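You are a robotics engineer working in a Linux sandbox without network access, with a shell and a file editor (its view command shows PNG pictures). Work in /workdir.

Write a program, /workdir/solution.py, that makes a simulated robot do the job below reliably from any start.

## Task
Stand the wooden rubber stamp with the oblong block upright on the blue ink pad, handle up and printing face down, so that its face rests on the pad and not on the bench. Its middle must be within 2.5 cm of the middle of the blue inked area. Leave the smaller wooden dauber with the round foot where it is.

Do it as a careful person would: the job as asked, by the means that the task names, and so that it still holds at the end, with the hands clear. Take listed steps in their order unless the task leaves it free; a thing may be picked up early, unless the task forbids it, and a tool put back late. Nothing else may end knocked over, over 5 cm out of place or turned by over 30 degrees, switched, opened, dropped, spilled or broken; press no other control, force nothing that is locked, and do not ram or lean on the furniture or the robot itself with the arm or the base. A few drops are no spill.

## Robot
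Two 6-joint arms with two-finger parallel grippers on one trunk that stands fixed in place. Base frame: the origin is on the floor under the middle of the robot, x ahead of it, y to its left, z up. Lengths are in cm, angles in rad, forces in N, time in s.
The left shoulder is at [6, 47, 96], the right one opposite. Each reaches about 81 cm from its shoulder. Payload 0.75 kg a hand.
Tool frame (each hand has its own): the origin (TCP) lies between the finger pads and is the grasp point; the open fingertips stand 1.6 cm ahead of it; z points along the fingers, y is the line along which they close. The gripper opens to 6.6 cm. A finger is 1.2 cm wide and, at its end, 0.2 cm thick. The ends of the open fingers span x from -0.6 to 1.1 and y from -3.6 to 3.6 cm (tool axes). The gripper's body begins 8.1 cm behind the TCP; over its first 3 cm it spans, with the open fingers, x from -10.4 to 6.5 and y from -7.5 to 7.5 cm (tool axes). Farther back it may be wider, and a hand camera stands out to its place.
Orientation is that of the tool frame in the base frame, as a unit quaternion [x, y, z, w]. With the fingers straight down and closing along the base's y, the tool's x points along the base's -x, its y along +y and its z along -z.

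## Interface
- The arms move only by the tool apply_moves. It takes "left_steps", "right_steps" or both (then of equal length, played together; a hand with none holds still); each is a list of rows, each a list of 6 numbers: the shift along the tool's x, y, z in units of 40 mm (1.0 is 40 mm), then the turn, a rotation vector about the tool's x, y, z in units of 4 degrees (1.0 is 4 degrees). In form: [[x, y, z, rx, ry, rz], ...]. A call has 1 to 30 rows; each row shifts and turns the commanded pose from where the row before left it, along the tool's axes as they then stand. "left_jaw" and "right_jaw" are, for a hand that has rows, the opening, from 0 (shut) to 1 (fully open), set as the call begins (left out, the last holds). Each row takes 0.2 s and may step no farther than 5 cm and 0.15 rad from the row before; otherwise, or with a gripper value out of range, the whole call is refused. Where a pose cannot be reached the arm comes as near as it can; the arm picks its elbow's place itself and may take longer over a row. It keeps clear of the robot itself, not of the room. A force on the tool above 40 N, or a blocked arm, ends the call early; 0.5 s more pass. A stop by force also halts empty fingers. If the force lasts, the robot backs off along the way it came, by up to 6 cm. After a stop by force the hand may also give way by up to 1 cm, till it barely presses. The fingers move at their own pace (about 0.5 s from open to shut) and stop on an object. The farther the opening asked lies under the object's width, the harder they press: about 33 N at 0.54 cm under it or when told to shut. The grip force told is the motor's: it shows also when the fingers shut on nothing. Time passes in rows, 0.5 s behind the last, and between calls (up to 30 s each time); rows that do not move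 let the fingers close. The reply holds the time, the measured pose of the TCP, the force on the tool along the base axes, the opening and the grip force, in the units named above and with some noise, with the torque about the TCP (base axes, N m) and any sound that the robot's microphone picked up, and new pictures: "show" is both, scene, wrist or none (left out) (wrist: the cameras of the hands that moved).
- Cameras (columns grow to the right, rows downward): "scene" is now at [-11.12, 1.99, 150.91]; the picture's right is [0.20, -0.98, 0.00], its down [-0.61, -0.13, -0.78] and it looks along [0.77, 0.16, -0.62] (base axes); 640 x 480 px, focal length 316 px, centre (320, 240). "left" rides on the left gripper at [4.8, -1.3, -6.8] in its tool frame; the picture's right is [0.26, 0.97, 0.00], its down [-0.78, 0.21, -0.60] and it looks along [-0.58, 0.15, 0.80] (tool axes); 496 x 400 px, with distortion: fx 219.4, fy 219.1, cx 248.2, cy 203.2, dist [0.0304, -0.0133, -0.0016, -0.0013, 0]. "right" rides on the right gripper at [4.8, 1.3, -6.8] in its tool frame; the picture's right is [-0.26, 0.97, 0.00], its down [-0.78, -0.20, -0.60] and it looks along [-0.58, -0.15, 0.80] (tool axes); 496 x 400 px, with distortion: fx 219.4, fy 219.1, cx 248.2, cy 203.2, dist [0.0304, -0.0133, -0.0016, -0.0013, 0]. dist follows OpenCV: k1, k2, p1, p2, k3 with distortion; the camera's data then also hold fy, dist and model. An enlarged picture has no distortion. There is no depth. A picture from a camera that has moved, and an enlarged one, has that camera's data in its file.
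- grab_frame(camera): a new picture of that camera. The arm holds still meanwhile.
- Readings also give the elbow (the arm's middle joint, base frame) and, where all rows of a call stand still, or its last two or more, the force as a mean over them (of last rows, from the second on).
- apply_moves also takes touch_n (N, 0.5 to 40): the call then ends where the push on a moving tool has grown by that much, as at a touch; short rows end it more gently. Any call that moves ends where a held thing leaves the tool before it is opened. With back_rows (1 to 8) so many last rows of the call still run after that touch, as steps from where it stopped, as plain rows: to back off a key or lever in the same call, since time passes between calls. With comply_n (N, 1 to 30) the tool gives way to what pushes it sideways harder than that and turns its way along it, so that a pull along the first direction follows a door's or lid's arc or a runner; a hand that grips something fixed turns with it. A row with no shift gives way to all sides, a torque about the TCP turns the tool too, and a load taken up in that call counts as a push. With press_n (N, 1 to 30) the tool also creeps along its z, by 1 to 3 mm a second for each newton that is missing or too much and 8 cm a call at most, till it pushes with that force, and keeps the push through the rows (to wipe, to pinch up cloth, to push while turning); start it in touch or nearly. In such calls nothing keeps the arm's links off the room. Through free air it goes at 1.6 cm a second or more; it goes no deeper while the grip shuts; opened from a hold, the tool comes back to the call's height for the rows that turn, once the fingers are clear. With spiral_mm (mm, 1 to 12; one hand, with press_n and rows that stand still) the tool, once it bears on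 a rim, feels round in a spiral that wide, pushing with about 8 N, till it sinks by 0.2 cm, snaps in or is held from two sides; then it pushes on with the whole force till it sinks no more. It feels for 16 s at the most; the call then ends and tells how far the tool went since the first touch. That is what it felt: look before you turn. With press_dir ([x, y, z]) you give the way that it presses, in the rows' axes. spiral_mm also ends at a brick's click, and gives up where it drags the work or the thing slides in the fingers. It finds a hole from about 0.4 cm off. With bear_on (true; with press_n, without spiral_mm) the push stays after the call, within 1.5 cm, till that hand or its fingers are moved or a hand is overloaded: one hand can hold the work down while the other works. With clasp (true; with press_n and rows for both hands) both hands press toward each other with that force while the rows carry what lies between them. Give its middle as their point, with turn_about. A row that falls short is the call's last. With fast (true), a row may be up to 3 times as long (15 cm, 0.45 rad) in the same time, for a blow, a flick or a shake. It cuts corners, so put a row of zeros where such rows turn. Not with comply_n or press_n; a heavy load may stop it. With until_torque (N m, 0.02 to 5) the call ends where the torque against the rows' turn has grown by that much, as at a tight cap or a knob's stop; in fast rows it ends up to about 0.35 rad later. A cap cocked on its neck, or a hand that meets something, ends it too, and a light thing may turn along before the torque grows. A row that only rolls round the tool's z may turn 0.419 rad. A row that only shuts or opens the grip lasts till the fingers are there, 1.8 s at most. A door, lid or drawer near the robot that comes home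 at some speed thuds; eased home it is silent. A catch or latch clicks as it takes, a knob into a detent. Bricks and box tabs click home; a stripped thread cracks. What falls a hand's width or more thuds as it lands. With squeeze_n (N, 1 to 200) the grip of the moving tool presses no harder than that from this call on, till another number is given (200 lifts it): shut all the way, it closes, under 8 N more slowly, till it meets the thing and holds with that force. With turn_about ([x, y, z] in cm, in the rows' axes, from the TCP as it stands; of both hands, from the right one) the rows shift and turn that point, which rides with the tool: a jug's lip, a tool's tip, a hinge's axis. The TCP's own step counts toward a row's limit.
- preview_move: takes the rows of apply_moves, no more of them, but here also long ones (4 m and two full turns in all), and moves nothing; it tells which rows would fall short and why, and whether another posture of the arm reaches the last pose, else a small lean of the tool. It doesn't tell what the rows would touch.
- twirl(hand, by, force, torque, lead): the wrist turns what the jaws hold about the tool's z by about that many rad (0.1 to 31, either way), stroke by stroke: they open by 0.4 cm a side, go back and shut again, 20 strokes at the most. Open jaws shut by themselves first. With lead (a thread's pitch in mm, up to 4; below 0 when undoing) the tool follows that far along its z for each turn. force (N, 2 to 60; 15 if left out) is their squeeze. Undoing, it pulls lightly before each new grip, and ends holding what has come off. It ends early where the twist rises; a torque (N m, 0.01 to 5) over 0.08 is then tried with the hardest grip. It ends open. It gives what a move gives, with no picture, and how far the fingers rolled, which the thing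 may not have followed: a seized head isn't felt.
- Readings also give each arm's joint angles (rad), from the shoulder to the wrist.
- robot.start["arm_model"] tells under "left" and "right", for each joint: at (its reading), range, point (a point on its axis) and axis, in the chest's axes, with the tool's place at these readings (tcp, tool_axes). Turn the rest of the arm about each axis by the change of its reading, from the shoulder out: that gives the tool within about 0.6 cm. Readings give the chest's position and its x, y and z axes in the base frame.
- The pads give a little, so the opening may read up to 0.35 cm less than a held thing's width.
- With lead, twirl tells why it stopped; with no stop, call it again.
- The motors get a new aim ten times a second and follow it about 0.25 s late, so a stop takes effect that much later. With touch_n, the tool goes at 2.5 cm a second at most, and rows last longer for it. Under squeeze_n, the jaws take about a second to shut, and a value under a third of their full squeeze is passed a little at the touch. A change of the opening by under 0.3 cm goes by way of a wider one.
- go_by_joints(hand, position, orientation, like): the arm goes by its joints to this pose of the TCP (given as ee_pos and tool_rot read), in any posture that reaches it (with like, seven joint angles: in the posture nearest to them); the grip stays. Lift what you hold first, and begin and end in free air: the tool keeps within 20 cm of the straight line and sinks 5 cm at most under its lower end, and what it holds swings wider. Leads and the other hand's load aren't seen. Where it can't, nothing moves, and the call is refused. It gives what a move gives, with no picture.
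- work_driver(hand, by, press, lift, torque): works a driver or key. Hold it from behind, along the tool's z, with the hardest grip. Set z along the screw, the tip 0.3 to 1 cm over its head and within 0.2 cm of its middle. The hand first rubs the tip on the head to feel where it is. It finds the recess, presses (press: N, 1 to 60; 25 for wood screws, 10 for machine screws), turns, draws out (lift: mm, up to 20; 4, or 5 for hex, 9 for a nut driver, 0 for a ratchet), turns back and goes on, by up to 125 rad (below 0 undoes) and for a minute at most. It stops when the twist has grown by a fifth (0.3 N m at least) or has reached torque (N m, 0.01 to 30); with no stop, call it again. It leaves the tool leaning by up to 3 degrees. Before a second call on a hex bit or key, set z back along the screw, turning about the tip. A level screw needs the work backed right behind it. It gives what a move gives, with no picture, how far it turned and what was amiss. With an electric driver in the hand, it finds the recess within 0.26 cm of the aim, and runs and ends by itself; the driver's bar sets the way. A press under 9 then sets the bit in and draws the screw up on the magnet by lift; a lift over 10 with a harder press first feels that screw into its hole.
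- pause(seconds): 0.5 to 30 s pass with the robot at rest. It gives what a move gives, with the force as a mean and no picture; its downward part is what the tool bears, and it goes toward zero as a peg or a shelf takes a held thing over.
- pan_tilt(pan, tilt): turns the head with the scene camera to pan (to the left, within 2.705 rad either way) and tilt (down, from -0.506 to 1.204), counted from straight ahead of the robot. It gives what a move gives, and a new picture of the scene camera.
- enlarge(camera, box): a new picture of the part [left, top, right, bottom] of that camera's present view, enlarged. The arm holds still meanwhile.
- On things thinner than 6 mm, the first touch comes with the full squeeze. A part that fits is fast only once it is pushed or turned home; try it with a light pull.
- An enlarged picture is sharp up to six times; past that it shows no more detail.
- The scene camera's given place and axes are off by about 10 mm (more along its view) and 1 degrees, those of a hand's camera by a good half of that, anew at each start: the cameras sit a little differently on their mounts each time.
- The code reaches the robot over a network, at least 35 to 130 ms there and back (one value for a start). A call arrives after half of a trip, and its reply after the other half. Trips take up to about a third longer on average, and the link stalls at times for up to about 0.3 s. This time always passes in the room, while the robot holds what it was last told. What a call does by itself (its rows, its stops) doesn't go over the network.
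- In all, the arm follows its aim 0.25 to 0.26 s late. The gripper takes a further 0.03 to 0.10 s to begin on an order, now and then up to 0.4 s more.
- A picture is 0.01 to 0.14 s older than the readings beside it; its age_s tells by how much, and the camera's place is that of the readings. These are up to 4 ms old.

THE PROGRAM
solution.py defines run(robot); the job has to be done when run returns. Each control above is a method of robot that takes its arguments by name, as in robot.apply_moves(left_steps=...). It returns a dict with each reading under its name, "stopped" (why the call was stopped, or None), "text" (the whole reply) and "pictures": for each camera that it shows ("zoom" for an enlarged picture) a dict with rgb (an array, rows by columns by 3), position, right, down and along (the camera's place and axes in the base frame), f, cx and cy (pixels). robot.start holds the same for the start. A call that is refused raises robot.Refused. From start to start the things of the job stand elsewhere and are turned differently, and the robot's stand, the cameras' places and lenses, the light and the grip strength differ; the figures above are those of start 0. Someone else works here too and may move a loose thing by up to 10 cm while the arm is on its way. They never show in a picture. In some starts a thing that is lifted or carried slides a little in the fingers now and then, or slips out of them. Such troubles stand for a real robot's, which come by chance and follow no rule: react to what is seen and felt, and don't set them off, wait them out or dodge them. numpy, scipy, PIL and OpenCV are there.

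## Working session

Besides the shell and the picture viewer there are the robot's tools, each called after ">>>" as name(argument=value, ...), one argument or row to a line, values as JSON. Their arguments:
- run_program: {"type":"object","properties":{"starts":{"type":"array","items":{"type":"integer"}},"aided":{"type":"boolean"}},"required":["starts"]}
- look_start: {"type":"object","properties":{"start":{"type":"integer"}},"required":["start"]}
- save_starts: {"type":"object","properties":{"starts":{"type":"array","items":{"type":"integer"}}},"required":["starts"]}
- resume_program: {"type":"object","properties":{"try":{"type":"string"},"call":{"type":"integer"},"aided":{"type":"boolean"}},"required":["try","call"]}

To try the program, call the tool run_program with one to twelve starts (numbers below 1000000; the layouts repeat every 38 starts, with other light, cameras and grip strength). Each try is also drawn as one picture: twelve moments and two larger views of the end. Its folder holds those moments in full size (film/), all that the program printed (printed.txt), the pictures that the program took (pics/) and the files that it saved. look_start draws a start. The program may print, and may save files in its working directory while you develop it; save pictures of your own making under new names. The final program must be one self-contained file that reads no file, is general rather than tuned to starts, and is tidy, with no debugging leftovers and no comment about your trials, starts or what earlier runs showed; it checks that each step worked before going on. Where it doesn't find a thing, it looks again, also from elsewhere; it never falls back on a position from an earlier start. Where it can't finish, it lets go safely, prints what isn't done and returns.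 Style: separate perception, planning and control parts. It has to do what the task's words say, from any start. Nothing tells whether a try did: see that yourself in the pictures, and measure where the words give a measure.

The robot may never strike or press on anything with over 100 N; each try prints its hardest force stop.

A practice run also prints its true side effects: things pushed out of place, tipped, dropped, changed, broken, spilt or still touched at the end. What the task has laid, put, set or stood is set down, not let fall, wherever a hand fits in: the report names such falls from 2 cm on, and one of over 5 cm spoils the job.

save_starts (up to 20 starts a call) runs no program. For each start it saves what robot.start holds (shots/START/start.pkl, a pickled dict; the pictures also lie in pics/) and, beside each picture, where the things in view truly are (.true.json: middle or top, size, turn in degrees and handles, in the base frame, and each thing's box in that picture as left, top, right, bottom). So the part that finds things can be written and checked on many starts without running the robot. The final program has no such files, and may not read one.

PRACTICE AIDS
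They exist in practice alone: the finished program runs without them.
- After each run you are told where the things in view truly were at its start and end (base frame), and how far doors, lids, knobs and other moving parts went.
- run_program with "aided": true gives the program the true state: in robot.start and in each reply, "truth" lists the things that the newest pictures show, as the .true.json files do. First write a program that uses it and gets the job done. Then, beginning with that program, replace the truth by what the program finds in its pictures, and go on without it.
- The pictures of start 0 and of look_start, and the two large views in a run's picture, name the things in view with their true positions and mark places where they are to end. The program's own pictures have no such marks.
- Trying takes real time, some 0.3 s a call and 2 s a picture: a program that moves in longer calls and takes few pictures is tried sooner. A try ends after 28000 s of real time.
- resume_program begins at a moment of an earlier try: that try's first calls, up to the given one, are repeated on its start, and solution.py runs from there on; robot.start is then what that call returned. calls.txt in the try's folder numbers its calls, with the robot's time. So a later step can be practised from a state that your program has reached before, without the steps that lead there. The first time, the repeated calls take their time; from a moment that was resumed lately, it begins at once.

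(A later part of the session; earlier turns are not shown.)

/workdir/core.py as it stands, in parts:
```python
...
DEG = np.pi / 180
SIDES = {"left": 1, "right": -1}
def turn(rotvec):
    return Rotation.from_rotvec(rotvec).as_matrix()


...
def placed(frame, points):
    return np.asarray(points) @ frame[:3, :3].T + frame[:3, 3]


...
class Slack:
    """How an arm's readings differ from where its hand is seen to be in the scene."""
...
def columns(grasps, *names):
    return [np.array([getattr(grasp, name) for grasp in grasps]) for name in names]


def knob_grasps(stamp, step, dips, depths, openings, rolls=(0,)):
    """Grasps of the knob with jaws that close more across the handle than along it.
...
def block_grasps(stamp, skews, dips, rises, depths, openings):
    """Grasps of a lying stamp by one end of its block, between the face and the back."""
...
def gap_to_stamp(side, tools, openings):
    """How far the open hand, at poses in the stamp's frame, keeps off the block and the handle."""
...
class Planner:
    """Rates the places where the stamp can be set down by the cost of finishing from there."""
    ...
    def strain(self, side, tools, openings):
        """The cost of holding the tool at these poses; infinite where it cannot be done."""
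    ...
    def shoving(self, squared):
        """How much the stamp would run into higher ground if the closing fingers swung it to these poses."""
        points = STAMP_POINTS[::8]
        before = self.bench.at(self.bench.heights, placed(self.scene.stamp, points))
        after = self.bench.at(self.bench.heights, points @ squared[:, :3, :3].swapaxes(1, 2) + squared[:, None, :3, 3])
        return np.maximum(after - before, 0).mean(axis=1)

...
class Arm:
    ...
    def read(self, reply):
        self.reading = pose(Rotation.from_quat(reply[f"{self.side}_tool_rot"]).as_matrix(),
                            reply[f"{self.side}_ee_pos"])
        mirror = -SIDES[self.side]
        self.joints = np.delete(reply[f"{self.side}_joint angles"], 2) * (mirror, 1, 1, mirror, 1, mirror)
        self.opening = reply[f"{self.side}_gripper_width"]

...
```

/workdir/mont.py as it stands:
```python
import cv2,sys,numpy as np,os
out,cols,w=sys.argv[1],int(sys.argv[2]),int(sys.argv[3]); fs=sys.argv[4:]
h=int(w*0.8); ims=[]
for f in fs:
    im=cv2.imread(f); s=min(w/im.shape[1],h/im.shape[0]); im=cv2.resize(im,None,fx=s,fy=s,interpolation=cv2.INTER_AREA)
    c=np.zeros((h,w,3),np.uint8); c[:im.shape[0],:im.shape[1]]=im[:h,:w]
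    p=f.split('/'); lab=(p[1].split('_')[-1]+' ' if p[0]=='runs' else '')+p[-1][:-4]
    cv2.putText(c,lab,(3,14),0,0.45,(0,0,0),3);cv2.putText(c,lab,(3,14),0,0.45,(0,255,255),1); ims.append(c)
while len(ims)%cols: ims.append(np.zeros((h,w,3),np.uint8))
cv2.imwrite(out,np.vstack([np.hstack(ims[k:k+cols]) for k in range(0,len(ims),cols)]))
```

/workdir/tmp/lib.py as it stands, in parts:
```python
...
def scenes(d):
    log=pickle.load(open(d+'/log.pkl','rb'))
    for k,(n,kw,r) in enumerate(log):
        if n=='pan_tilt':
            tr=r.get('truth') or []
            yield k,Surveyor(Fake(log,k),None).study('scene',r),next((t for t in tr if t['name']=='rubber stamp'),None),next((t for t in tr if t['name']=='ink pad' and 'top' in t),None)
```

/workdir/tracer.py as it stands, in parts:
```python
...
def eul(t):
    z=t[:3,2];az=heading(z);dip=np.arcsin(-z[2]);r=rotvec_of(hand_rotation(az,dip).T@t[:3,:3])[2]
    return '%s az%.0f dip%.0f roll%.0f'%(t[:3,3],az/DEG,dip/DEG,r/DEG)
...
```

```bash
cd /workdir && grep -v '        err' runs/017_start97/trace.txt | cut -c1-220 | sed -n 15,140p
```

```text
  LEG right block cost 10.8 (grasp 3.9) open 4.2 [67.93 -7.73 90.04] az30 dip41 roll7 -> relay [ 59.89 -43.47  88.75] az45 dip29 roll0 [0.8s]
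  -- hover
      #16 t28.7 r rows25 p[61.37, -11.64, 97.45] F[-16 -12   0] w4.20/0 
    track#17 stamp match 0.881 at [ 2.41  3.53 16.49] jump [3.49 0.14 0.25] twist [-1.    3.81 -2.28]
    slack [-1.25 -0.47 -2.05] [-2.    2.23  2.08]
  LEG right block cost 10.4 (grasp 3.9) open 4.2 [67.93 -7.73 90.04] az30 dip41 roll7 -> relay [ 59.89 -43.47  88.75] az45 dip29 roll0 [0.8s]
  -- approach
      #18 t31.3 r rows4 p[61.4, -11.55, 97.52] F[-9 -8  0] w4.20/0 
      #19 t34.5 r rows13 p[64.22, -8.79, 91.77] F[-24 -16  -2] w4.20/0 
    track#20 stamp match 0.930 at [-0.34  2.82  9.56] jump [ 0.02  0.29 -0.36] twist [-0.29  1.86 -0.45]
    slack [-1.45 -0.34 -1.6 ] [-2.47  3.01  2.4 ]
      #21 t35.9 r rows3 p[64.52, -9.12, 92.51] F[-17 -10  -5] w4.20/0 
    track#22 stamp match 0.917 at [ 0.19  3.24 10.  ] jump [0.1  0.1  0.03] twist [-0.34  0.67 -0.09]
    slack [-1.46 -0.28 -1.63] [-2.54  3.33  2.58]
      #23 t38.1 r rows7 p[65.98, -8.4, 89.56] F[-18 -11   1] w4.20/0 
    track#24 stamp match 0.905 at [-0.9   3.61  6.71] jump [ 0.07  0.15 -0.12] twist [-0.13  0.77 -0.7 ]
    slack [-1.57 -0.21 -1.5 ] [-2.7   3.43  2.73]
      #25 t39.3 r rows2 p[65.78, -8.19, 89.61] F[-15 -11  -5] w4.20/0 
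    track#26 stamp match 0.919 at [-1.04  3.28  6.79] jump [ 0.08 -0.03  0.02] twist [ 0.04  0.41 -0.48]
    slack [-1.55 -0.24 -1.52] [-2.81  3.47  2.8 ]
      #27 t41.0 r rows4 p[66.2, -8.16, 88.3] F[-27 -16   1] w4.20/0 
    track#28 stamp match 0.882 at [-1.78  3.58  5.62] jump [ 0.02  0.06 -0.01] twist [ 0.07  0.81 -0.5 ]
    slack [-1.55 -0.19 -1.42] [-2.81  3.47  2.8 ]
      #29 t42.4 r rows2 p[66.46, -7.88, 88.64] F[-23 -15   1] w4.20/0 
    track#30 stamp match 0.905 at [-1.17  3.4   5.58] jump [0.15 0.01 0.  ] twist [ 0.08  0.83 -0.44]
    slack [-1.6  -0.2  -1.45] [-2.81  3.47  2.8 ]
  -- take
      #31 t44.3 r rows4 p[66.53, -7.88, 88.71] F[-6 -4  3] w1.59/33 
      TRUE stamp [66.5, -3.4, 87.7] 29.0 84 85.1
      TRUE pad [57.5, -3.2, 86.4] -45.0
      #32 t46.1 r rows6 p[66.8, -7.72, 90.93] F[23 14 -3] w1.59/33 
      TRUE stamp [66.8, -3.2, 90.1] 29.0 84 87.5
      #33 t47.5 r rows4 p[66.83, -7.6, 92.23] F[ 9  5 -7] w1.59/32 
      TRUE stamp [65.3, -4.1, 88.4] 26.0 92 84.8
  -- carry
    held#34 match 0.848 pinch [ 2.31 -0.08  0.77] twist [ 7.84 19.76 -8.25]
    placement relay cost 9.1 [ 59.96 -43.47  92.16] az46 dip27 roll2; stamp mid [ 59.33 -40.3   87.57] yaw 44 tilt 99 roll -17
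      #35 t53.1 r rows15 p[66.31, -25.15, 99.61] F[24  7  0] w1.29/33 
      TRUE stamp [64.7, -22.7, 95.4] 40.0 89 91.9
      #36 t54.9 r rows4 p[66.24, -25.27, 99.66] F[18  6 -1] w4.50/0 
      TRUE stamp [63.7, -19.8, 90.2] -44.0 108 86.1
      #37 t56.7 r rows4 p[66.22, -25.3, 99.68] F[22  5  1] w0.00/26 
PRINT Starting over: TEST drop.
  -- break_off
  -- let_go
      #38 t58.3 r rows4 p[66.19, -25.41, 99.71] F[26  5  1] w4.17/0 
      #39 t59.9 r rows5 p[65.97, -25.65, 102.09] F[19  4  0] w4.17/0 
      #40 t61.9 r rows7 p[63.22, -27.51, 108.3] F[10  3 -3] w4.17/0 
      #41 t66.3 r rows19 p[35.68, -48.37, 110.26] F[12  0  7] w6.57/0 
  pad match 0.984 [59.7  -3.13 87.24] yaw -46
  STAMP match 0.852 mid [ 69.51 -20.78  88.2 ] yaw 43 tilt 109 roll -71
  planner 2861 relays [1.2s]
  LEG right knob cost 2.6 (grasp 0.6) open 5.2 [ 63.45 -17.94  91.2 ] az-27 dip35 roll-0 -> PAD [59.26 -3.41 93.55] az25 dip33 roll157 [0.6s]
  -- hover
      #47 t77.8 r rows30 p[54.88, -14.25, 97.01] F[-16 -18  -2] w5.16/0 
      #48 t78.6 r rows1 p[54.89, -14.23, 97.03] F[-14 -17  -2] w5.16/0 
    track#49 stamp match 0.907 at [ 0.13 -2.2  12.98] jump [-1.61 -1.62  1.81] twist [-0.32 -4.46  0.66]
    slack [-0.63 -2.56 -1.8 ] [-3.8  -0.    2.74]
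  LEG right knob cost 2.9 (grasp 0.1) open 5.2 [ 63.54 -17.91  91.23] az-42 dip42 roll-0 -> PAD [59.17 -3.01 93.5 ] az-15 dip29 roll175 [0.7s]
  -- approach
      #50 t80.9 r rows4 p[54.9, -14.21, 97.07] F[-10 -14  -2] w5.16/0 
      #51 t84.7 r rows16 p[60.69, -17.94, 93.49] F[-23 -21  -2] w5.16/0 
    track#52 stamp match 0.921 at [ 1.38 -0.02  4.98] jump [ 0.39  0.41 -0.71] twist [0.45 0.3  0.54]
    slack [-0.93 -1.73 -1.61] [-3.67  0.07  2.39]
      #53 t87.0 r rows7 p[61.92, -19.28, 91.15] F[-12  -9   2] w5.16/0 
    track#54 stamp match 0.924 at [0.66 0.36 2.  ] jump [-0.16  0.16 -0.08] twist [1.97 0.38 1.04]
    slack [-0.78 -1.64 -1.44] [-3.71  0.2   1.9 ]
      #55 t88.6 r rows4 p[62.81, -19.6, 89.71] F[-26 -20   1] w5.16/0 
    track#56 stamp match 0.914 at [0.06 0.11 0.35] jump [-0.13  0.11 -0.03] twist [1.34 1.22 0.5 ]
    slack [-0.66 -1.59 -1.32] [-3.71  0.2   1.9 ]
  -- take
      #57 t90.4 r rows4 p[62.93, -19.55, 89.71] F[2 4 4] w2.73/33 
      TRUE stamp [63.7, -19.8, 90.3] -45.0 108 86.1
      #58 t92.2 r rows6 p[63.09, -19.37, 91.0] F[19 16 -5] w2.73/33 
      TRUE stamp [63.9, -19.7, 91.6] -39.0 108 87.4
      #59 t93.8 r rows5 p[63.15, -19.33, 93.21] F[26 22 -1] w2.73/33 
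      TRUE stamp [63.9, -19.6, 93.9] -33.0 109 89.6
  -- carry
    held#60 match 0.929 pinch [ 0.06 -0.05  0.48] twist [ 0.06  0.02 -0.24]
    placement PAD cost 2.3 [59.25 -3.11 93.62] az-10 dip29 roll175; stamp mid [59.7  -3.13 91.14] yaw -6 tilt 0 roll -0
      #61 t98.2 r rows17 p[63.91, -15.77, 94.98] F[15 14 -3] w2.73/32 
      TRUE stamp [65.1, -14.2, 95.4] -65.0 98 91.7
    held#62 match 0.916 pinch [ 0.03 -0.08  0.56] twist [ 0.   -0.04 -0.14]
    placement PAD cost 2.3 [59.19 -3.12 93.69] az-10 dip29 roll175; stamp mid [59.7  -3.13 91.14] yaw -6 tilt 0 roll -0
      #63 t104.0 r rows30 p[64.0, -9.82, 96.78] F[9 8 2] w0.00/25 ['stopped in row 25 (right hand): the held thing left the tool; the commanded pose is now the measured one']
      TRUE stamp [74.8, -10.1, 87.2] -164.0 108 83.1
PRINT Starting over: stopped in row 25 (right hand): the held thing left the tool; the commanded pose is now the measured one.
  -- break_off
  -- let_go
      #64 t105.5 r rows4 p[63.99, -9.99, 96.7] F[-20 -20  -4] w6.60/0 
      #65 t107.1 r rows5 p[63.88, -10.34, 99.94] F[14 13 -3] w6.60/0 
      #66 t109.1 r rows7 p[60.71, -9.7, 105.98] F[-1 -3 -9] w6.60/0 
      #67 t115.7 r rows30 p[35.32, -48.32, 111.46] F[11  0  7] w6.60/0 
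  pad match 0.985 [59.65 -3.13 87.27] yaw -46
  STAMP match 0.701 mid [ 77.13 -10.35  88.25] yaw -74 tilt 109 roll -71
  planner 2837 relays [1.0s]
  LEG none
  planner 2853 relays [1.2s]
  LEG none
  planner 2856 relays [1.4s]
  LEG none
  planner 2856 relays [1.4s]
  LEG none
  planner 2856 relays [1.5s]
  LEG none
  planner 2856 relays [1.5s]
  LEG none
  planner 2856 relays [1.4s]
  LEG none
  planner 2856 relays [1.4s]
  LEG none
  planner 2856 relays [1.5s]
  LEG none
  planner 2856 relays [1.6s]
  LEG none
  planner 2856 relays [1.6s]
  LEG none
  planner 2856 relays [1.6s]
  LEG none
PRINT Not done: the stamp could not be stood on the middle of the ink pad.
```

```bash
cd /workdir && grep -E 'track|STAMP|TRUE|PRINT' runs/017_start67/trace.txt | cut -c1-200 | sed -n 1,60p; ls runs/017_start67
```

```text
PRINT scramble way
      TRUE stamp [59.3, -6.0, 86.6] 0.0 89 84.9
      TRUE pad [53.4, 4.3, 86.4] 4.0
  STAMP match 0.895 mid [59.55 -5.94 86.3 ] yaw -1 tilt 90 roll -0
    track#17 stamp match 0.951 at [ 1.   -0.18 12.91] jump [ 0.14 -0.18  1.17] twist [ 1.23 -0.17  2.3 ]
    track#20 stamp match 0.959 at [1.12 0.3  4.46] jump [-0.18  0.08 -0.62] twist [ 0.65  2.13 -0.89]
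    track#22 stamp match 0.955 at [1.65 1.16 4.74] jump [0.04 0.07 0.03] twist [ 0.59  0.64 -0.19]
    track#24 stamp match 0.951 at [1.52 0.32 4.98] jump [-0.03 -0.04  0.02] twist [-0.02  0.45  0.17]
    track#26 stamp match 0.959 at [ 0.8  -0.07  2.11] jump [-0.06 -0.06 -0.12] twist [-0.25  0.8  -0.88]
    track#28 stamp match 0.929 at [0.17 0.04 0.57] jump [-0.01 -0.07 -0.16] twist [-1.27  1.18 -0.76]
      TRUE stamp [59.7, -5.9, 86.6] 11.0 89 84.9
      TRUE stamp [59.9, -6.1, 88.2] 11.0 90 86.5
      TRUE stamp [60.1, -6.2, 90.2] 11.0 91 88.4
      TRUE stamp [57.7, 5.3, 97.6] 167.0 78 93.4
      TRUE stamp [56.6, 9.3, 97.4] -162.0 74 93.7
      TRUE stamp [57.4, 13.3, 87.9] -173.0 103 83.6
      TRUE pad [53.4, 4.3, 86.4] 5.0
PRINT Starting over: TEST drop.
  STAMP match 0.796 mid [58.48 13.57 87.32] yaw 28 tilt 103 roll -74
    track#48 stamp match 0.950 at [ 1.38 -0.93 11.79] jump [ 0.01 -1.13 -0.27] twist [-17.15  -2.27   5.56]
PRINT Starting over: the stamp is not where it was.
  STAMP match 0.796 mid [58.39 13.55 87.4 ] yaw 28 tilt 103 roll -74
    track#59 stamp match 0.943 at [ 0.6  -1.26 11.14] jump [-0.35 -1.29  0.23] twist [-15.77  -3.15   8.2 ]
PRINT Starting over: the stamp is not where it was.
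  STAMP match 0.796 mid [58.5  13.57 87.31] yaw 28 tilt 103 roll -74
    track#71 stamp match 0.938 at [ 0.9  -1.41 11.53] jump [-0.48 -1.35  0.14] twist [-13.34  -4.38   8.55]
PRINT Starting over: the stamp is not where it was.
  STAMP match 0.791 mid [58.44 13.56 87.36] yaw 28 tilt 103 roll -74
    track#82 stamp match 0.909 at [ 0.46 -1.35 11.13] jump [-0.32 -1.19 -0.19] twist [-12.15   2.02   3.09]
    track#85 stamp match 0.944 at [1.56 1.09 5.32] jump [0.49 1.01 0.85] twist [-6.24  0.64  3.45]
    track#87 stamp match 0.951 at [1.42 0.01 4.88] jump [-0.03  0.06 -0.17] twist [-3.98  1.02  2.49]
    track#89 stamp match 0.940 at [1.08 0.92 2.12] jump [0.18 0.78 0.07] twist [-1.64  0.71  2.7 ]
      TRUE stamp [57.3, 13.2, 87.9] -172.0 103 83.6
    track#91 stamp match 0.943 at [1.29 0.99 1.42] jump [-0.02  0.08  0.02] twist [-2.2   1.11  1.37]
    track#93 stamp match 0.945 at [ 0.79 -0.23  1.86] jump [-0.15 -0.19 -0.2 ] twist [-2.05  0.23  0.51]
      TRUE pad [53.4, 4.2, 86.4] 4.0
    track#95 stamp match 0.948 at [0.4  0.38 0.77] jump [0.04 0.46 0.13] twist [-2.21 -0.64  0.76]
      TRUE stamp [57.6, 13.2, 87.9] -172.0 103 83.6
      TRUE pad [53.5, 4.1, 86.4] 3.0
    track#97 stamp match 0.949 at [0.45 0.28 0.66] jump [-0.11  0.23  0.05] twist [-2.   -0.54  0.79]
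      TRUE stamp [57.5, 13.1, 87.9] -169.0 103 83.6
      TRUE pad [53.5, 4.2, 86.4] 3.0
      TRUE stamp [57.8, 13.0, 91.4] -172.0 106 86.9
      TRUE stamp [56.1, 3.2, 96.2] 170.0 11 91.7
      TRUE stamp [55.2, 1.5, 94.6] 166.0 18 89.9
    track#103 pad match 0.984 at [-10.64   1.57   1.62] jump [-0.36 -0.18 -1.27] twist [ -8.95 -10.46   3.63]
      TRUE stamp [52.5, 3.0, 92.1] 164.0 9 87.8
      TRUE stamp [52.4, 3.2, 91.9] 164.0 9 87.5
      TRUE stamp [52.6, 3.2, 91.9] 164.0 9 87.5
      TRUE stamp [52.5, 3.2, 91.8] 164.0 9 87.5
      TRUE stamp [52.5, 3.2, 91.6] 164.0 9 87.3
      TRUE stamp [52.5, 3.3, 91.5] 164.0 9 87.1
      TRUE stamp [52.5, 3.3, 91.2] 164.0 9 86.9
      TRUE stamp [52.5, 3.3, 90.8] 164.0 9 86.4
      TRUE stamp [52.5, 3.3, 90.7] 164.0 9 86.3
      TRUE stamp [52.6, 3.8, 90.3] 163.0 0 86.4
  STAMP match 0.934 mid [53.04  3.98 90.14] yaw 163 tilt 0 roll 0
PRINT Done: the stamp stands on the pad, 0.7 cm from the middle of the ink.
calls.txt
film
film.png
log.pkl
ov_015.jpg
ov_017.jpg
ov_020.jpg
ov_022.jpg
ov_024.jpg
ov_026.jpg
ov_028.jpg
ov_032.jpg
ov_046.jpg
ov_048.jpg
ov_057.jpg
ov_059.jpg
ov_069.jpg
ov_071.jpg
ov_080.jpg
ov_082.jpg
ov_085.jpg
ov_087.jpg
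ov_089.jpg
ov_091.jpg
ov_093.jpg
ov_095.jpg
ov_097.jpg
ov_100.jpg
ov_103.jpg
ov_103p.jpg
ov_105.jpg
ov_125.jpg
pics
printed.txt
solution.py
trace.txt
```

```bash
cd /workdir && for r in 013_start21 016_start59 017_start59 017_start97 014_start52; do echo == $r; grep -E 'TRUE pad|LEG|-- (take|approach|set_down|let_go|carry)|PRINT|STAMP' runs/$r/trace.txt | cut -c1-170 | uniq; done; python mont.py tmp/m.png 3 496 runs/017_start97/ov_015.jpg runs/017_start97/ov_017.jpg runs/017_start97/ov_030.jpg runs/017_start97/ov_034.jpg runs/014_start52/ov_015.jpg runs/014_start52/ov_017.jpg
```

```text
== 013_start21
      TRUE pad [59.0, -4.7, 86.4] -62.0
  STAMP match 0.911 mid [64.78 -2.76 88.7 ] yaw -2 tilt 91 roll -16
  LEG left knob cost 4.5 (grasp 2.5) open 5.2 [64.55  0.02 89.24] az-57 dip32 roll-0 -> PAD [55.15 -2.75 94.53] az-39 dip43 roll128 [0.2s]
  LEG right block cost 11.7 (grasp 5.3) open 4.2 [62.16 -6.13 91.13] az46 dip45 roll12 -> relay [ 62.15 -42.9   89.64] az75 dip32 roll0 [0.2s]
  LEG right block cost 11.5 (grasp 5.3) open 4.2 [62.16 -6.13 91.13] az46 dip45 roll12 -> relay [ 58.07 -43.32  89.64] az60 dip32 roll0 [0.2s]
  -- approach
  -- take
      TRUE pad [58.6, -4.0, 86.4] -51.0
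  -- carry
  -- set_down
  -- let_go
  STAMP match 0.938 mid [ 57.64 -39.75  88.25] yaw 55 tilt 90 roll -0
  LEG right knob cost 0.3 (grasp 0.1) open 5.2 [ 55.6  -38.35  88.78] az-35 dip50 roll0 -> PAD [54.81 -2.68 94.41] az49 dip41 roll-180 [0.2s]
  LEG right knob cost 0.2 (grasp 0.1) open 5.2 [ 55.57 -38.33  88.76] az-35 dip46 roll-0 -> PAD [54.82 -2.67 94.44] az49 dip45 roll-180 [0.2s]
  -- approach
  -- take
  -- carry
  -- set_down
  -- let_go
  STAMP match 0.906 mid [55.21 -2.37 91.91] yaw 120 tilt 0 roll -0
PRINT Done: the stamp stands on the pad, 0.1 cm from the middle of the ink.
== 016_start59
PRINT scramble pad
      TRUE pad [59.0, -4.7, 86.4] -62.0
  STAMP match 0.907 mid [68.13 -3.79 86.7 ] yaw -3 tilt 92 roll -14
  LEG right block cost 11.8 (grasp 5.3) open 4.2 [65.37 -7.14 89.05] az43 dip41 roll10 -> relay [ 62.14 -42.93  87.67] az75 dip29 roll0 [0.6s]
  LEG right block cost 12.3 (grasp 5.3) open 4.2 [65.37 -7.14 89.05] az43 dip41 roll10 -> relay [ 61.05 -43.35  87.67] az60 dip29 roll0 [0.6s]
  -- approach
  -- take
      TRUE pad [57.0, -2.9, 86.4] -36.0
  -- carry
  -- set_down
  -- let_go
  STAMP match 0.935 mid [ 60.07 -39.3   86.36] yaw 69 tilt 90 roll -0
  LEG right knob cost 0.3 (grasp 0.1) open 5.2 [ 57.77 -38.4   86.89] az-21 dip50 roll-0 -> PAD [56.47 -2.52 92.52] az49 dip41 roll-180 [0.6s]
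  LEG right knob cost 0.2 (grasp 0.1) open 5.2 [ 57.74 -38.39  86.87] az-21 dip46 roll-0 -> PAD [56.48 -2.51 92.55] az49 dip45 roll-180 [0.6s]
  -- approach
  -- take
  -- carry
      TRUE pad [57.1, -2.8, 86.4] -36.0
PRINT Starting over: TEST drop.
  -- let_go
  STAMP match 0.892 mid [60.94  3.23 87.1 ] yaw -12 tilt 101 roll -6
  LEG left knob cost 3.6 (grasp 2.0) open 5.2 [61.29  5.69 87.13] az-67 dip38 roll-0 -> PAD [56.41 -2.18 92.36] az-9 dip31 roll139 [1.0s]
  LEG left knob cost 3.7 (grasp 2.0) open 5.2 [61.29  5.69 87.13] az-67 dip38 roll-0 -> PAD [56.41 -2.13 92.36] az-14 dip31 roll139 [0.8s]
  -- approach
      TRUE pad [57.1, -2.9, 86.4] -36.0
      TRUE pad [57.0, -2.9, 86.4] -36.0
      TRUE pad [57.1, -2.8, 86.4] -36.0
      TRUE pad [57.3, -2.6, 86.4] -35.0
  -- take
  -- carry
  -- set_down
  -- let_go
  STAMP match 0.925 mid [57.5  -1.92 89.97] yaw 110 tilt 0 roll 0
PRINT Done: the stamp stands on the pad, 0.4 cm from the middle of the ink.
== 017_start59
PRINT scramble pad
      TRUE pad [59.0, -4.7, 86.4] -62.0
  STAMP match 0.908 mid [68.07 -3.79 86.74] yaw -3 tilt 92 roll -16
  LEG right block cost 9.8 (grasp 2.7) open 3.2 [65.06 -6.86 88.42] az14 dip48 roll3 -> relay [ 61.06 -43.32  86.89] az60 dip32 roll0 [0.9s]
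  LEG right block cost 9.4 (grasp 1.4) open 4.2 [65.05 -6.8  88.42] az8 dip48 roll1 -> relay [ 61.06 -43.32  86.89] az60 dip32 roll0 [0.7s]
  -- approach
PRINT Starting over: the hand does not get to the stamp.
  -- let_go
  STAMP match 0.909 mid [68.12 -3.8  86.71] yaw -3 tilt 92 roll -15
  LEG right block cost 11.7 (grasp 2.8) open 4.2 [65.29 -6.93 89.12] az20 dip44 roll5 -> relay [ 61.05 -43.35  87.64] az60 dip29 roll0 [0.8s]
  LEG right block cost 11.5 (grasp 2.8) open 4.2 [65.29 -6.93 89.12] az20 dip44 roll5 -> relay [ 61.05 -43.35  87.64] az60 dip29 roll0 [0.8s]
  -- approach
  -- take
      TRUE pad [57.9, -3.9, 86.4] -53.0
  -- carry
  -- set_down
  -- let_go
  STAMP match 0.930 mid [ 60.35 -40.73  86.36] yaw 52 tilt 90 roll -0
  LEG right knob cost 0.2 (grasp 0.1) open 5.2 [ 58.38 -39.19  86.87] az-38 dip46 roll-0 -> PAD [57.27 -3.54 92.54] az47 dip45 roll180 [0.8s]
  LEG right knob cost 0.1 (grasp 0.1) open 5.2 [ 58.38 -39.19  86.87] az-38 dip46 roll-0 -> PAD [57.27 -3.54 92.54] az47 dip45 roll180 [0.8s]
  -- approach
  -- take
  -- carry
PRINT Starting over: TEST drop.
  -- let_go
  STAMP match 0.932 mid [55.46 -2.68 89.9 ] yaw 111 tilt 0 roll 0
  LEG right knob cost 0.8 (grasp 0.7) open 5.2 [55.41 -2.72 92.56] az31 dip46 roll-0 -> PAD [57.67 -3.22 92.57] az37 dip46 roll0 [0.5s]
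  LEG right knob cost 1.3 (grasp 1.2) open 5.2 [55.34 -2.73 92.54] az21 dip35 roll-0 -> PAD [57.62 -3.26 92.55] az37 dip35 roll0 [0.5s]
  -- approach
  -- take
  -- carry
  -- set_down
  -- let_go
  STAMP match 0.911 mid [57.77 -4.28 89.96] yaw 129 tilt 0 roll 0
PRINT Done: the stamp stands on the pad, 1.1 cm from the middle of the ink.
== 017_start97
PRINT scramble plate
      TRUE pad [59.0, -4.7, 86.4] -62.0
  STAMP match 0.910 mid [70.81 -4.51 87.73] yaw -3 tilt 92 roll -13
  LEG right block cost 10.8 (grasp 3.9) open 4.2 [67.93 -7.73 90.04] az30 dip41 roll7 -> relay [ 59.89 -43.47  88.75] az45 dip29 roll0 [0.8s]
  LEG right block cost 10.4 (grasp 3.9) open 4.2 [67.93 -7.73 90.04] az30 dip41 roll7 -> relay [ 59.89 -43.47  88.75] az45 dip29 roll0 [0.8s]
  -- approach
  -- take
      TRUE pad [57.5, -3.2, 86.4] -45.0
  -- carry
PRINT Starting over: TEST drop.
  -- let_go
  STAMP match 0.852 mid [ 69.51 -20.78  88.2 ] yaw 43 tilt 109 roll -71
  LEG right knob cost 2.6 (grasp 0.6) open 5.2 [ 63.45 -17.94  91.2 ] az-27 dip35 roll-0 -> PAD [59.26 -3.41 93.55] az25 dip33 roll157 [0.6s]
  LEG right knob cost 2.9 (grasp 0.1) open 5.2 [ 63.54 -17.91  91.23] az-42 dip42 roll-0 -> PAD [59.17 -3.01 93.5 ] az-15 dip29 roll175 [0.7s]
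  -- approach
  -- take
  -- carry
PRINT Starting over: stopped in row 25 (right hand): the held thing left the tool; the commanded pose is now the measured one.
  -- let_go
  STAMP match 0.701 mid [ 77.13 -10.35  88.25] yaw -74 tilt 109 roll -71
  LEG none
PRINT Not done: the stamp could not be stood on the middle of the ink pad.
== 014_start52
      TRUE pad [56.8, -2.0, 86.4] -12.0
  STAMP match 0.863 mid [57.01 -6.15 87.91] yaw -0 tilt 82 roll 11
  LEG left knob cost 5.2 (grasp 2.0) open 5.2 [56.89 -3.67 88.7 ] az-55 dip42 roll-0 -> PAD [56.77 -3.46 93.09] az-38 dip44 roll128 [1.1s]
  LEG left knob cost 6.2 (grasp 3.0) open 5.2 [56.73 -3.51 88.9 ] az-50 dip42 roll0 -> PAD [56.6  -3.3  93.27] az-41 dip41 roll123 [0.9s]
  -- approach
  -- take
      TRUE pad [57.4, -1.2, 86.4] -4.0
  -- carry
  -- set_down
  -- let_go
  STAMP match 0.920 mid [58.72 -4.71 90.36] yaw 71 tilt 0 roll -0
  LEG right knob cost 0.0 (grasp 0.0) open 5.2 [58.66 -4.89 92.97] az71 dip26 roll-0 -> PAD [57.73 -2.79 92.97] az5 dip26 roll-0 [0.2s]
  LEG right knob cost 0.0 (grasp 0.0) open 5.2 [58.66 -4.89 92.97] az71 dip26 roll-0 -> PAD [57.74 -2.81 92.97] az10 dip26 roll-0 [0.2s]
  -- approach
  -- take
  -- carry
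  -- set_down
  -- let_go
  STAMP match 0.922 mid [57.41 -1.83 90.44] yaw 8 tilt 0 roll 0
PRINT Done: the stamp stands on the pad, 1.0 cm from the middle of the ink.
```

View /workdir/tmp/m.png

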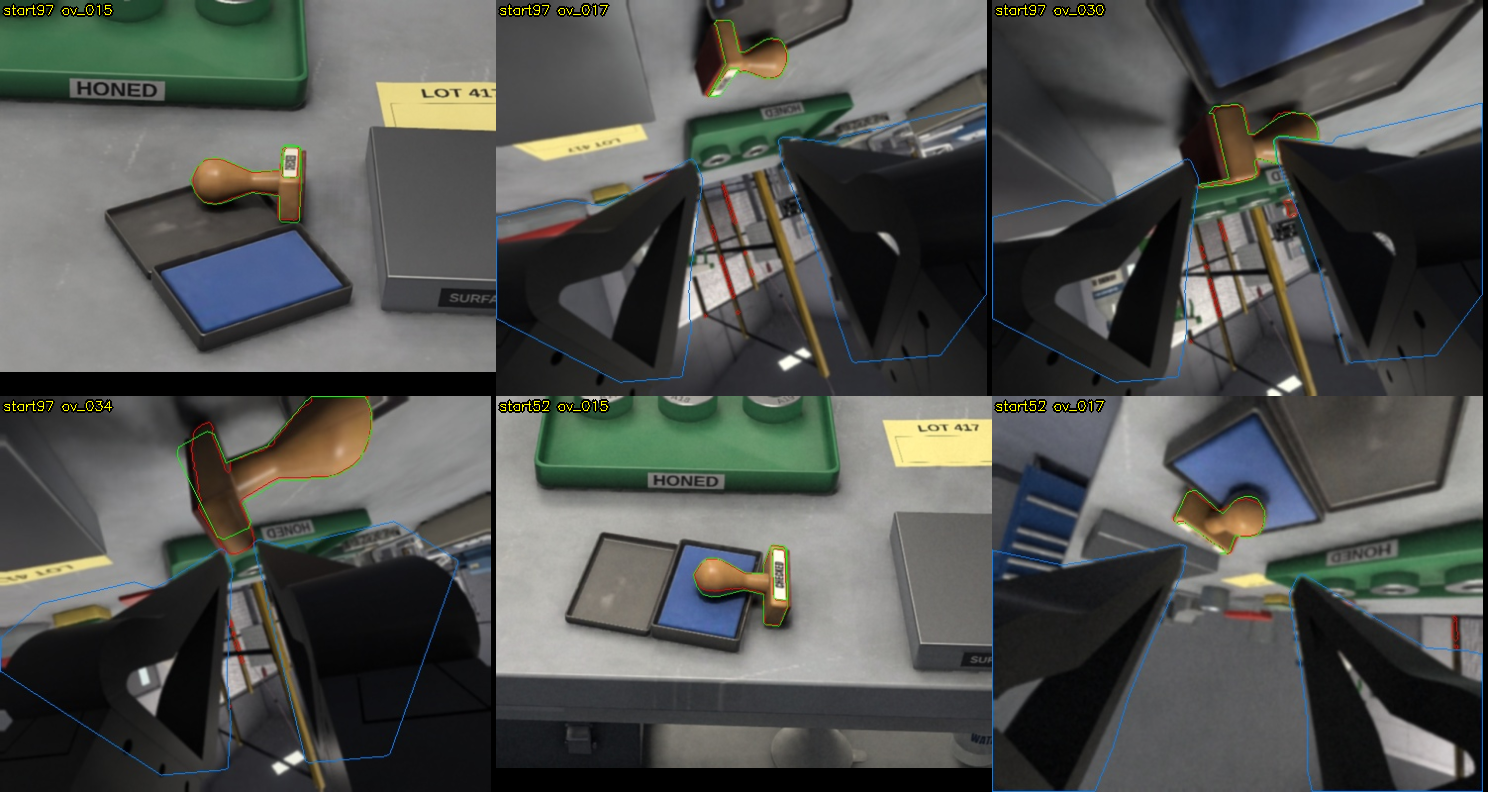

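```bash
cd /workdir && cat tmp/lib.py tmp/plans.py tmp/ed.py; ls shots | tr '\n' ' '
```

```text
import os
os.environ['OMP_NUM_THREADS']='1'
import sys,pickle,glob,numpy as np,cv2,time
sys.path.insert(0,'/workdir')
import core
from core import *
from tracer import eul,sdesc
np.set_printoptions(precision=2,suppress=True,linewidth=200)
class Fake:
    def __init__(s,log,k):
        s.pics=[];j=k+1
        while j<len(log) and log[j][0]=='enlarge': s.pics.append(log[j]);j+=1
    def enlarge(s,camera,box):
        k=np.argmin([np.abs(np.array(p[1]['box'])-box).sum() for p in s.pics]);return s.pics[k][2]
def scenes(d):
    log=pickle.load(open(d+'/log.pkl','rb'))
    for k,(n,kw,r) in enumerate(log):
        if n=='pan_tilt':
            tr=r.get('truth') or []
            yield k,Surveyor(Fake(log,k),None).study('scene',r),next((t for t in tr if t['name']=='rubber stamp'),None),next((t for t in tr if t['name']=='ink pad' and 'top' in t),None)
exec(open('/workdir/tmp/lib.py').read())
from multiprocessing import Pool
D={}
for d in sorted(glob.glob('runs/0*/log.pkl')): D[int(d.split('start')[1].split('/')[0])%38]=d[:-8]
def one(n):
    k,sc,ts,tp=next(scenes(D[n]));sl={s:Slack() for s in SIDES}
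    for s in sl.values(): s.shift=np.array(tp['top'])-sc.pad[:3,3]+(0.6,-0.5,-0.5);s.doubt=0.3
    pl=Planner(sc,sl);t=time.time();l=pl.next_leg();t=time.time()-t;g=l.grasp;p=pl.placement(l.side,g.grip,g.width);T=sc.stamp@g.tool;f,bd=hand_points(l.side,T,g.opening);b=sc.bench
    return '%2d %s %s cost %4.1f g %.1f op %.1f depth %.1f rise %.1f sq %2.0f shove %.2f gap %.1f tips %.1f body %.1f %s -> %s %.1fs'%(n,l.side[0],'knob ' if g.width>2 else 'block',l.cost,g.cost,g.opening,placed(inv(g.tool),g.pinch)[2],-g.pinch[1],norm(rotvec_of((inv(g.tool)@g.grip)[:3,:3]))/DEG,pl.shoving((T@inv(g.grip))[None])[0],gap_to_stamp(l.side,g.tool,g.opening),pl.clearance(f,b.heights),pl.clearance(bd,b.heights),eul(T).split(']')[1],'PAD' if p.on_pad else 'relay',t)
print(*Pool(2).map(one,sorted(D),1),sep='\n')
def edit(path,*pairs):
    s=open('/workdir/'+path).read()
    for a,b in zip(pairs[::2],pairs[1::2]):
        if isinstance(a,tuple):
            i=s.index(a[0]);j=s.index(a[1],i) if a[1] else len(s);s=s[:i]+b+s[j:]
        else:
            assert s.count(a)==1,(s.count(a),a);s=s.replace(a,b)
    open('/workdir/'+path,'w').write(s)
G,P,PL,C='src/1_geometry.py','src/2_perception.py','src/3_planning.py','src/4_control.py'
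0 1 10 11 12 13 14 15 16 17 18 19 2 20 21 22 23 24 25 26 27 28 29 3 30 31 32 33 34 35 36 37 38 39 4 5 6 7 8 9 
```

```bash
cd /workdir && cat > tmp/l21.py <<'E'
exec(open('/workdir/tmp/lib.py').read())
for d,sh,rv in (('runs/017_start97',(-1.25,-.47,-2.05),(-2,2.23,2.08)),('runs/017_start59',None,None),('runs/013_start21',None,None)):
    if sh is None:
        import re
        L=[l for l in open(d+'/trace.txt') if l.startswith('    slack')][1 if '21' in d else 0];v=[float(x) for x in re.findall(r'-?\d+\.\d*',L)];sh,rv=v[:3],v[3:]
    k,sc,ts,tp=next(scenes(d));sl={s:Slack() for s in SIDES}
    for s in sl.values(): s.shift=np.array(sh);s.doubt=2.5
    sl['right'].rotation=turn(np.array(rv)*DEG);sl['right'].doubt=.3
    pl=Planner(sc,sl);stamp=sc.stamp;dips=(23, 26, 29, 32, 35, 38, 42, 46, 50, 55, 60, 70, 80)
    print(d,sh,rv)
    for skew in range(0,46,5):
        gs=block_grasps(stamp,(skew,),dips,(0.2,0.6,1.0,1.3),(0.4,0.9,1.3),(4.2,3.2))
        tools,grips,op,c=columns(gs,'tool','grip','opening','cost');shv=pl.shoving(stamp@tools@inv(grips))
        st=pl.strain('right',stamp@tools,op);gp=np.interp(gap_to_stamp('right',tools,op),(-0.5,0.25,0.5),(14,1.5,0),left=np.inf)
        t=st+c+gp;k=np.argmin(t);print('  skew',skew,'tot %.1f strain %.1f g %.1f gap %.1f shove %.3f'%(t[k],st[k],c[k],gp[k],shv[k]),eul(stamp@tools[k]),'op',op[k],'pinch',gs[k].pinch,'depth %.1f'%placed(inv(tools[k]),gs[k].pinch)[2])
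    gs=knob_grasps(stamp,5,dips,(0.3,0.5,0.8,1.1),(5.2,4.3));tools,grips,op,c=columns(gs,'tool','grip','opening','cost')
    for side in SIDES:
        st=pl.strain(side,stamp@tools,op);t=st+c+np.interp(gap_to_stamp(side,tools,op),(-0.5,0.25,0.5),(14,1.5,0),left=np.inf);k=np.argmin(t);print('  knob',side,t[k],st[k],eul(stamp@tools[k]))
E
python tmp/l21.py
```

```text
runs/017_start97 (-1.25, -0.47, -2.05) (-2, 2.23, 2.08)
  skew 0 tot 6.9 strain 4.7 g 2.2 gap 0.0 shove 0.000 [67.6  -7.37 89.2 ] az-5 dip36 roll-3 op 3.2 pinch [-2.5  -0.2   0.82] depth 0.9
  skew 5 tot 3.5 strain 2.3 g 1.3 gap 0.0 shove 0.014 [68.   -7.43 88.91] az1 dip37 roll-1 op 3.2 pinch [-2.5  -0.2   0.82] depth 0.4
  skew 10 tot 3.3 strain 1.1 g 2.2 gap 0.0 shove 0.014 [68.19 -7.45 89.69] az7 dip37 roll0 op 3.2 pinch [-2.5  -1.    0.82] depth 0.4
  skew 15 tot 3.3 strain 0.7 g 2.7 gap 0.0 shove 0.027 [67.65 -7.57 89.24] az13 dip39 roll2 op 3.2 pinch [-2.5  -0.2   0.82] depth 0.9
  skew 20 tot 4.5 strain 1.7 g 2.8 gap 0.0 shove 0.041 [67.82 -7.63 89.98] az18 dip36 roll3 op 4.2 pinch [-2.5  -1.    0.82] depth 0.9
  skew 25 tot 5.4 strain 1.3 g 2.3 gap 1.8 shove 0.055 [68.26 -7.51 89.72] az25 dip45 roll5 op 4.2 pinch [-2.5  -1.    0.82] depth 0.4
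  skew 30 tot 4.4 strain 0.5 g 3.9 gap 0.0 shove 0.055 [67.9  -7.75 90.  ] az30 dip39 roll6 op 4.2 pinch [-2.5  -1.    0.82] depth 0.9
  skew 35 tot 5.9 strain 1.0 g 4.5 gap 0.4 shove 0.082 [67.99 -7.77 90.06] az37 dip44 roll8 op 4.2 pinch [-2.5  -1.    0.82] depth 0.9
  skew 40 tot 7.9 strain 1.2 g 5.3 gap 1.4 shove 0.082 [68.   -7.84 90.02] az42 dip40 roll9 op 4.2 pinch [-2.5  -1.    0.82] depth 0.9
  skew 45 tot 10.9 strain 1.5 g 8.0 gap 1.4 shove 0.082 [67.78 -8.1  89.93] az48 dip42 roll11 op 4.2 pinch [-2.5  -0.6   0.82] depth 1.3
  knob left inf inf [70.93 -2.41 87.97] az87 dip23 roll0
  knob right inf inf [70.93 -2.41 87.97] az87 dip23 roll0
runs/017_start59 [1.37, -2.27, -1.26] [-2.11, 0.54, 2.52]
  skew 0 tot 2.7 strain 1.5 g 1.2 gap 0.0 shove 0.000 [64.94 -6.67 88.33] az-4 dip38 roll-3 op 4.2 pinch [-2.5  -0.2   0.82] depth 0.9
  skew 5 tot 2.5 strain 1.2 g 1.3 gap 0.0 shove 0.000 [65.33 -6.73 88.02] az2 dip39 roll-1 op 3.2 pinch [-2.5  -0.2   0.82] depth 0.4
  skew 10 tot 2.5 strain 1.1 g 1.4 gap 0.0 shove 0.048 [65.01 -6.8  88.39] az8 dip45 roll1 op 4.2 pinch [-2.5  -0.2   0.82] depth 0.9
  skew 15 tot 3.0 strain 0.3 g 2.7 gap 0.0 shove 0.048 [64.95 -6.88 88.33] az13 dip39 roll2 op 3.2 pinch [-2.5  -0.2   0.82] depth 0.9
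  skew 20 tot 3.7 strain 0.9 g 2.8 gap 0.0 shove 0.041 [65.19 -6.93 89.1 ] az19 dip38 roll4 op 4.2 pinch [-2.5  -1.    0.82] depth 0.9
  skew 25 tot 5.2 strain 0.4 g 3.5 gap 1.3 shove 0.041 [65.06 -6.99 88.38] az26 dip44 roll6 op 3.2 pinch [-2.5  -0.2   0.82] depth 0.9
  skew 30 tot 4.1 strain 0.3 g 3.9 gap 0.0 shove 0.055 [65.27 -7.05 89.12] az31 dip40 roll8 op 4.2 pinch [-2.5  -1.    0.82] depth 0.9
  skew 35 tot 7.7 strain 1.0 g 4.1 gap 2.6 shove 0.068 [65.22 -7.1  88.76] az38 dip43 roll10 op 4.2 pinch [-2.5  -0.6   0.82] depth 0.9
  skew 40 tot 7.4 strain 0.7 g 5.3 gap 1.4 shove 0.068 [65.37 -7.14 89.13] az44 dip42 roll11 op 4.2 pinch [-2.5  -1.    0.82] depth 0.9
  skew 45 tot 11.2 strain 0.9 g 6.2 gap 4.1 shove 0.068 [65.41 -7.19 89.12] az49 dip41 roll12 op 4.2 pinch [-2.5  -1.    0.82] depth 0.9
  knob left inf inf [68.17 -1.69 86.98] az87 dip23 roll0
  knob right inf inf [68.17 -1.69 86.98] az87 dip23 roll0
runs/013_start21 [4.23, -1.67, -3.57] [-1.22, 0.44, 2.17]
  skew 0 tot 7.8 strain 5.2 g 2.6 gap 0.0 shove 0.000 [61.8  -5.68 90.68] az-3 dip39 roll-2 op 3.2 pinch [-2.5  -0.6   0.82] depth 0.9
  skew 5 tot 6.4 strain 1.1 g 5.3 gap 0.0 shove 0.000 [61.6  -5.75 91.32] az2 dip39 roll-1 op 3.2 pinch [-2.5  -1.    0.82] depth 1.3
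  skew 10 tot 3.0 strain 0.8 g 1.8 gap 0.4 shove 0.014 [62.19 -5.76 90.37] az8 dip39 roll1 op 3.2 pinch [-2.5  -0.6   0.82] depth 0.4
  skew 15 tot 3.1 strain 0.4 g 2.7 gap 0.0 shove 0.014 [61.71 -5.89 90.29] az14 dip39 roll3 op 3.2 pinch [-2.5  -0.2   0.82] depth 0.9
  skew 20 tot 3.9 strain 0.3 g 3.0 gap 0.6 shove 0.041 [61.73 -5.95 90.29] az20 dip38 roll5 op 3.2 pinch [-2.5  -0.2   0.82] depth 0.9
  skew 25 tot 5.2 strain 0.5 g 3.5 gap 1.3 shove 0.041 [61.82 -6.   90.35] az27 dip44 roll7 op 3.2 pinch [-2.5  -0.2   0.82] depth 0.9
  skew 30 tot 6.2 strain 0.4 g 2.9 gap 2.9 shove 0.055 [62.35 -5.85 90.76] az32 dip40 roll8 op 4.2 pinch [-2.5  -1.    0.82] depth 0.4
  skew 35 tot 9.6 strain 0.7 g 7.0 gap 2.0 shove 0.068 [61.69 -6.27 90.65] az40 dip46 roll11 op 3.2 pinch [-2.5  -0.2   0.82] depth 1.3
  skew 40 tot 7.5 strain 0.8 g 5.3 gap 1.4 shove 0.068 [62.13 -6.15 91.1 ] az45 dip42 roll12 op 4.2 pinch [-2.5  -1.    0.82] depth 0.9
  skew 45 tot 11.1 strain 1.8 g 8.4 gap 0.9 shove 0.068 [61.9  -6.48 91.25] az49 dip35 roll12 op 4.2 pinch [-2.5  -1.    0.82] depth 1.3
  knob left inf inf [64.86 -0.66 88.95] az88 dip23 roll0
  knob right inf inf [64.86 -0.66 88.95] az88 dip23 roll0
```

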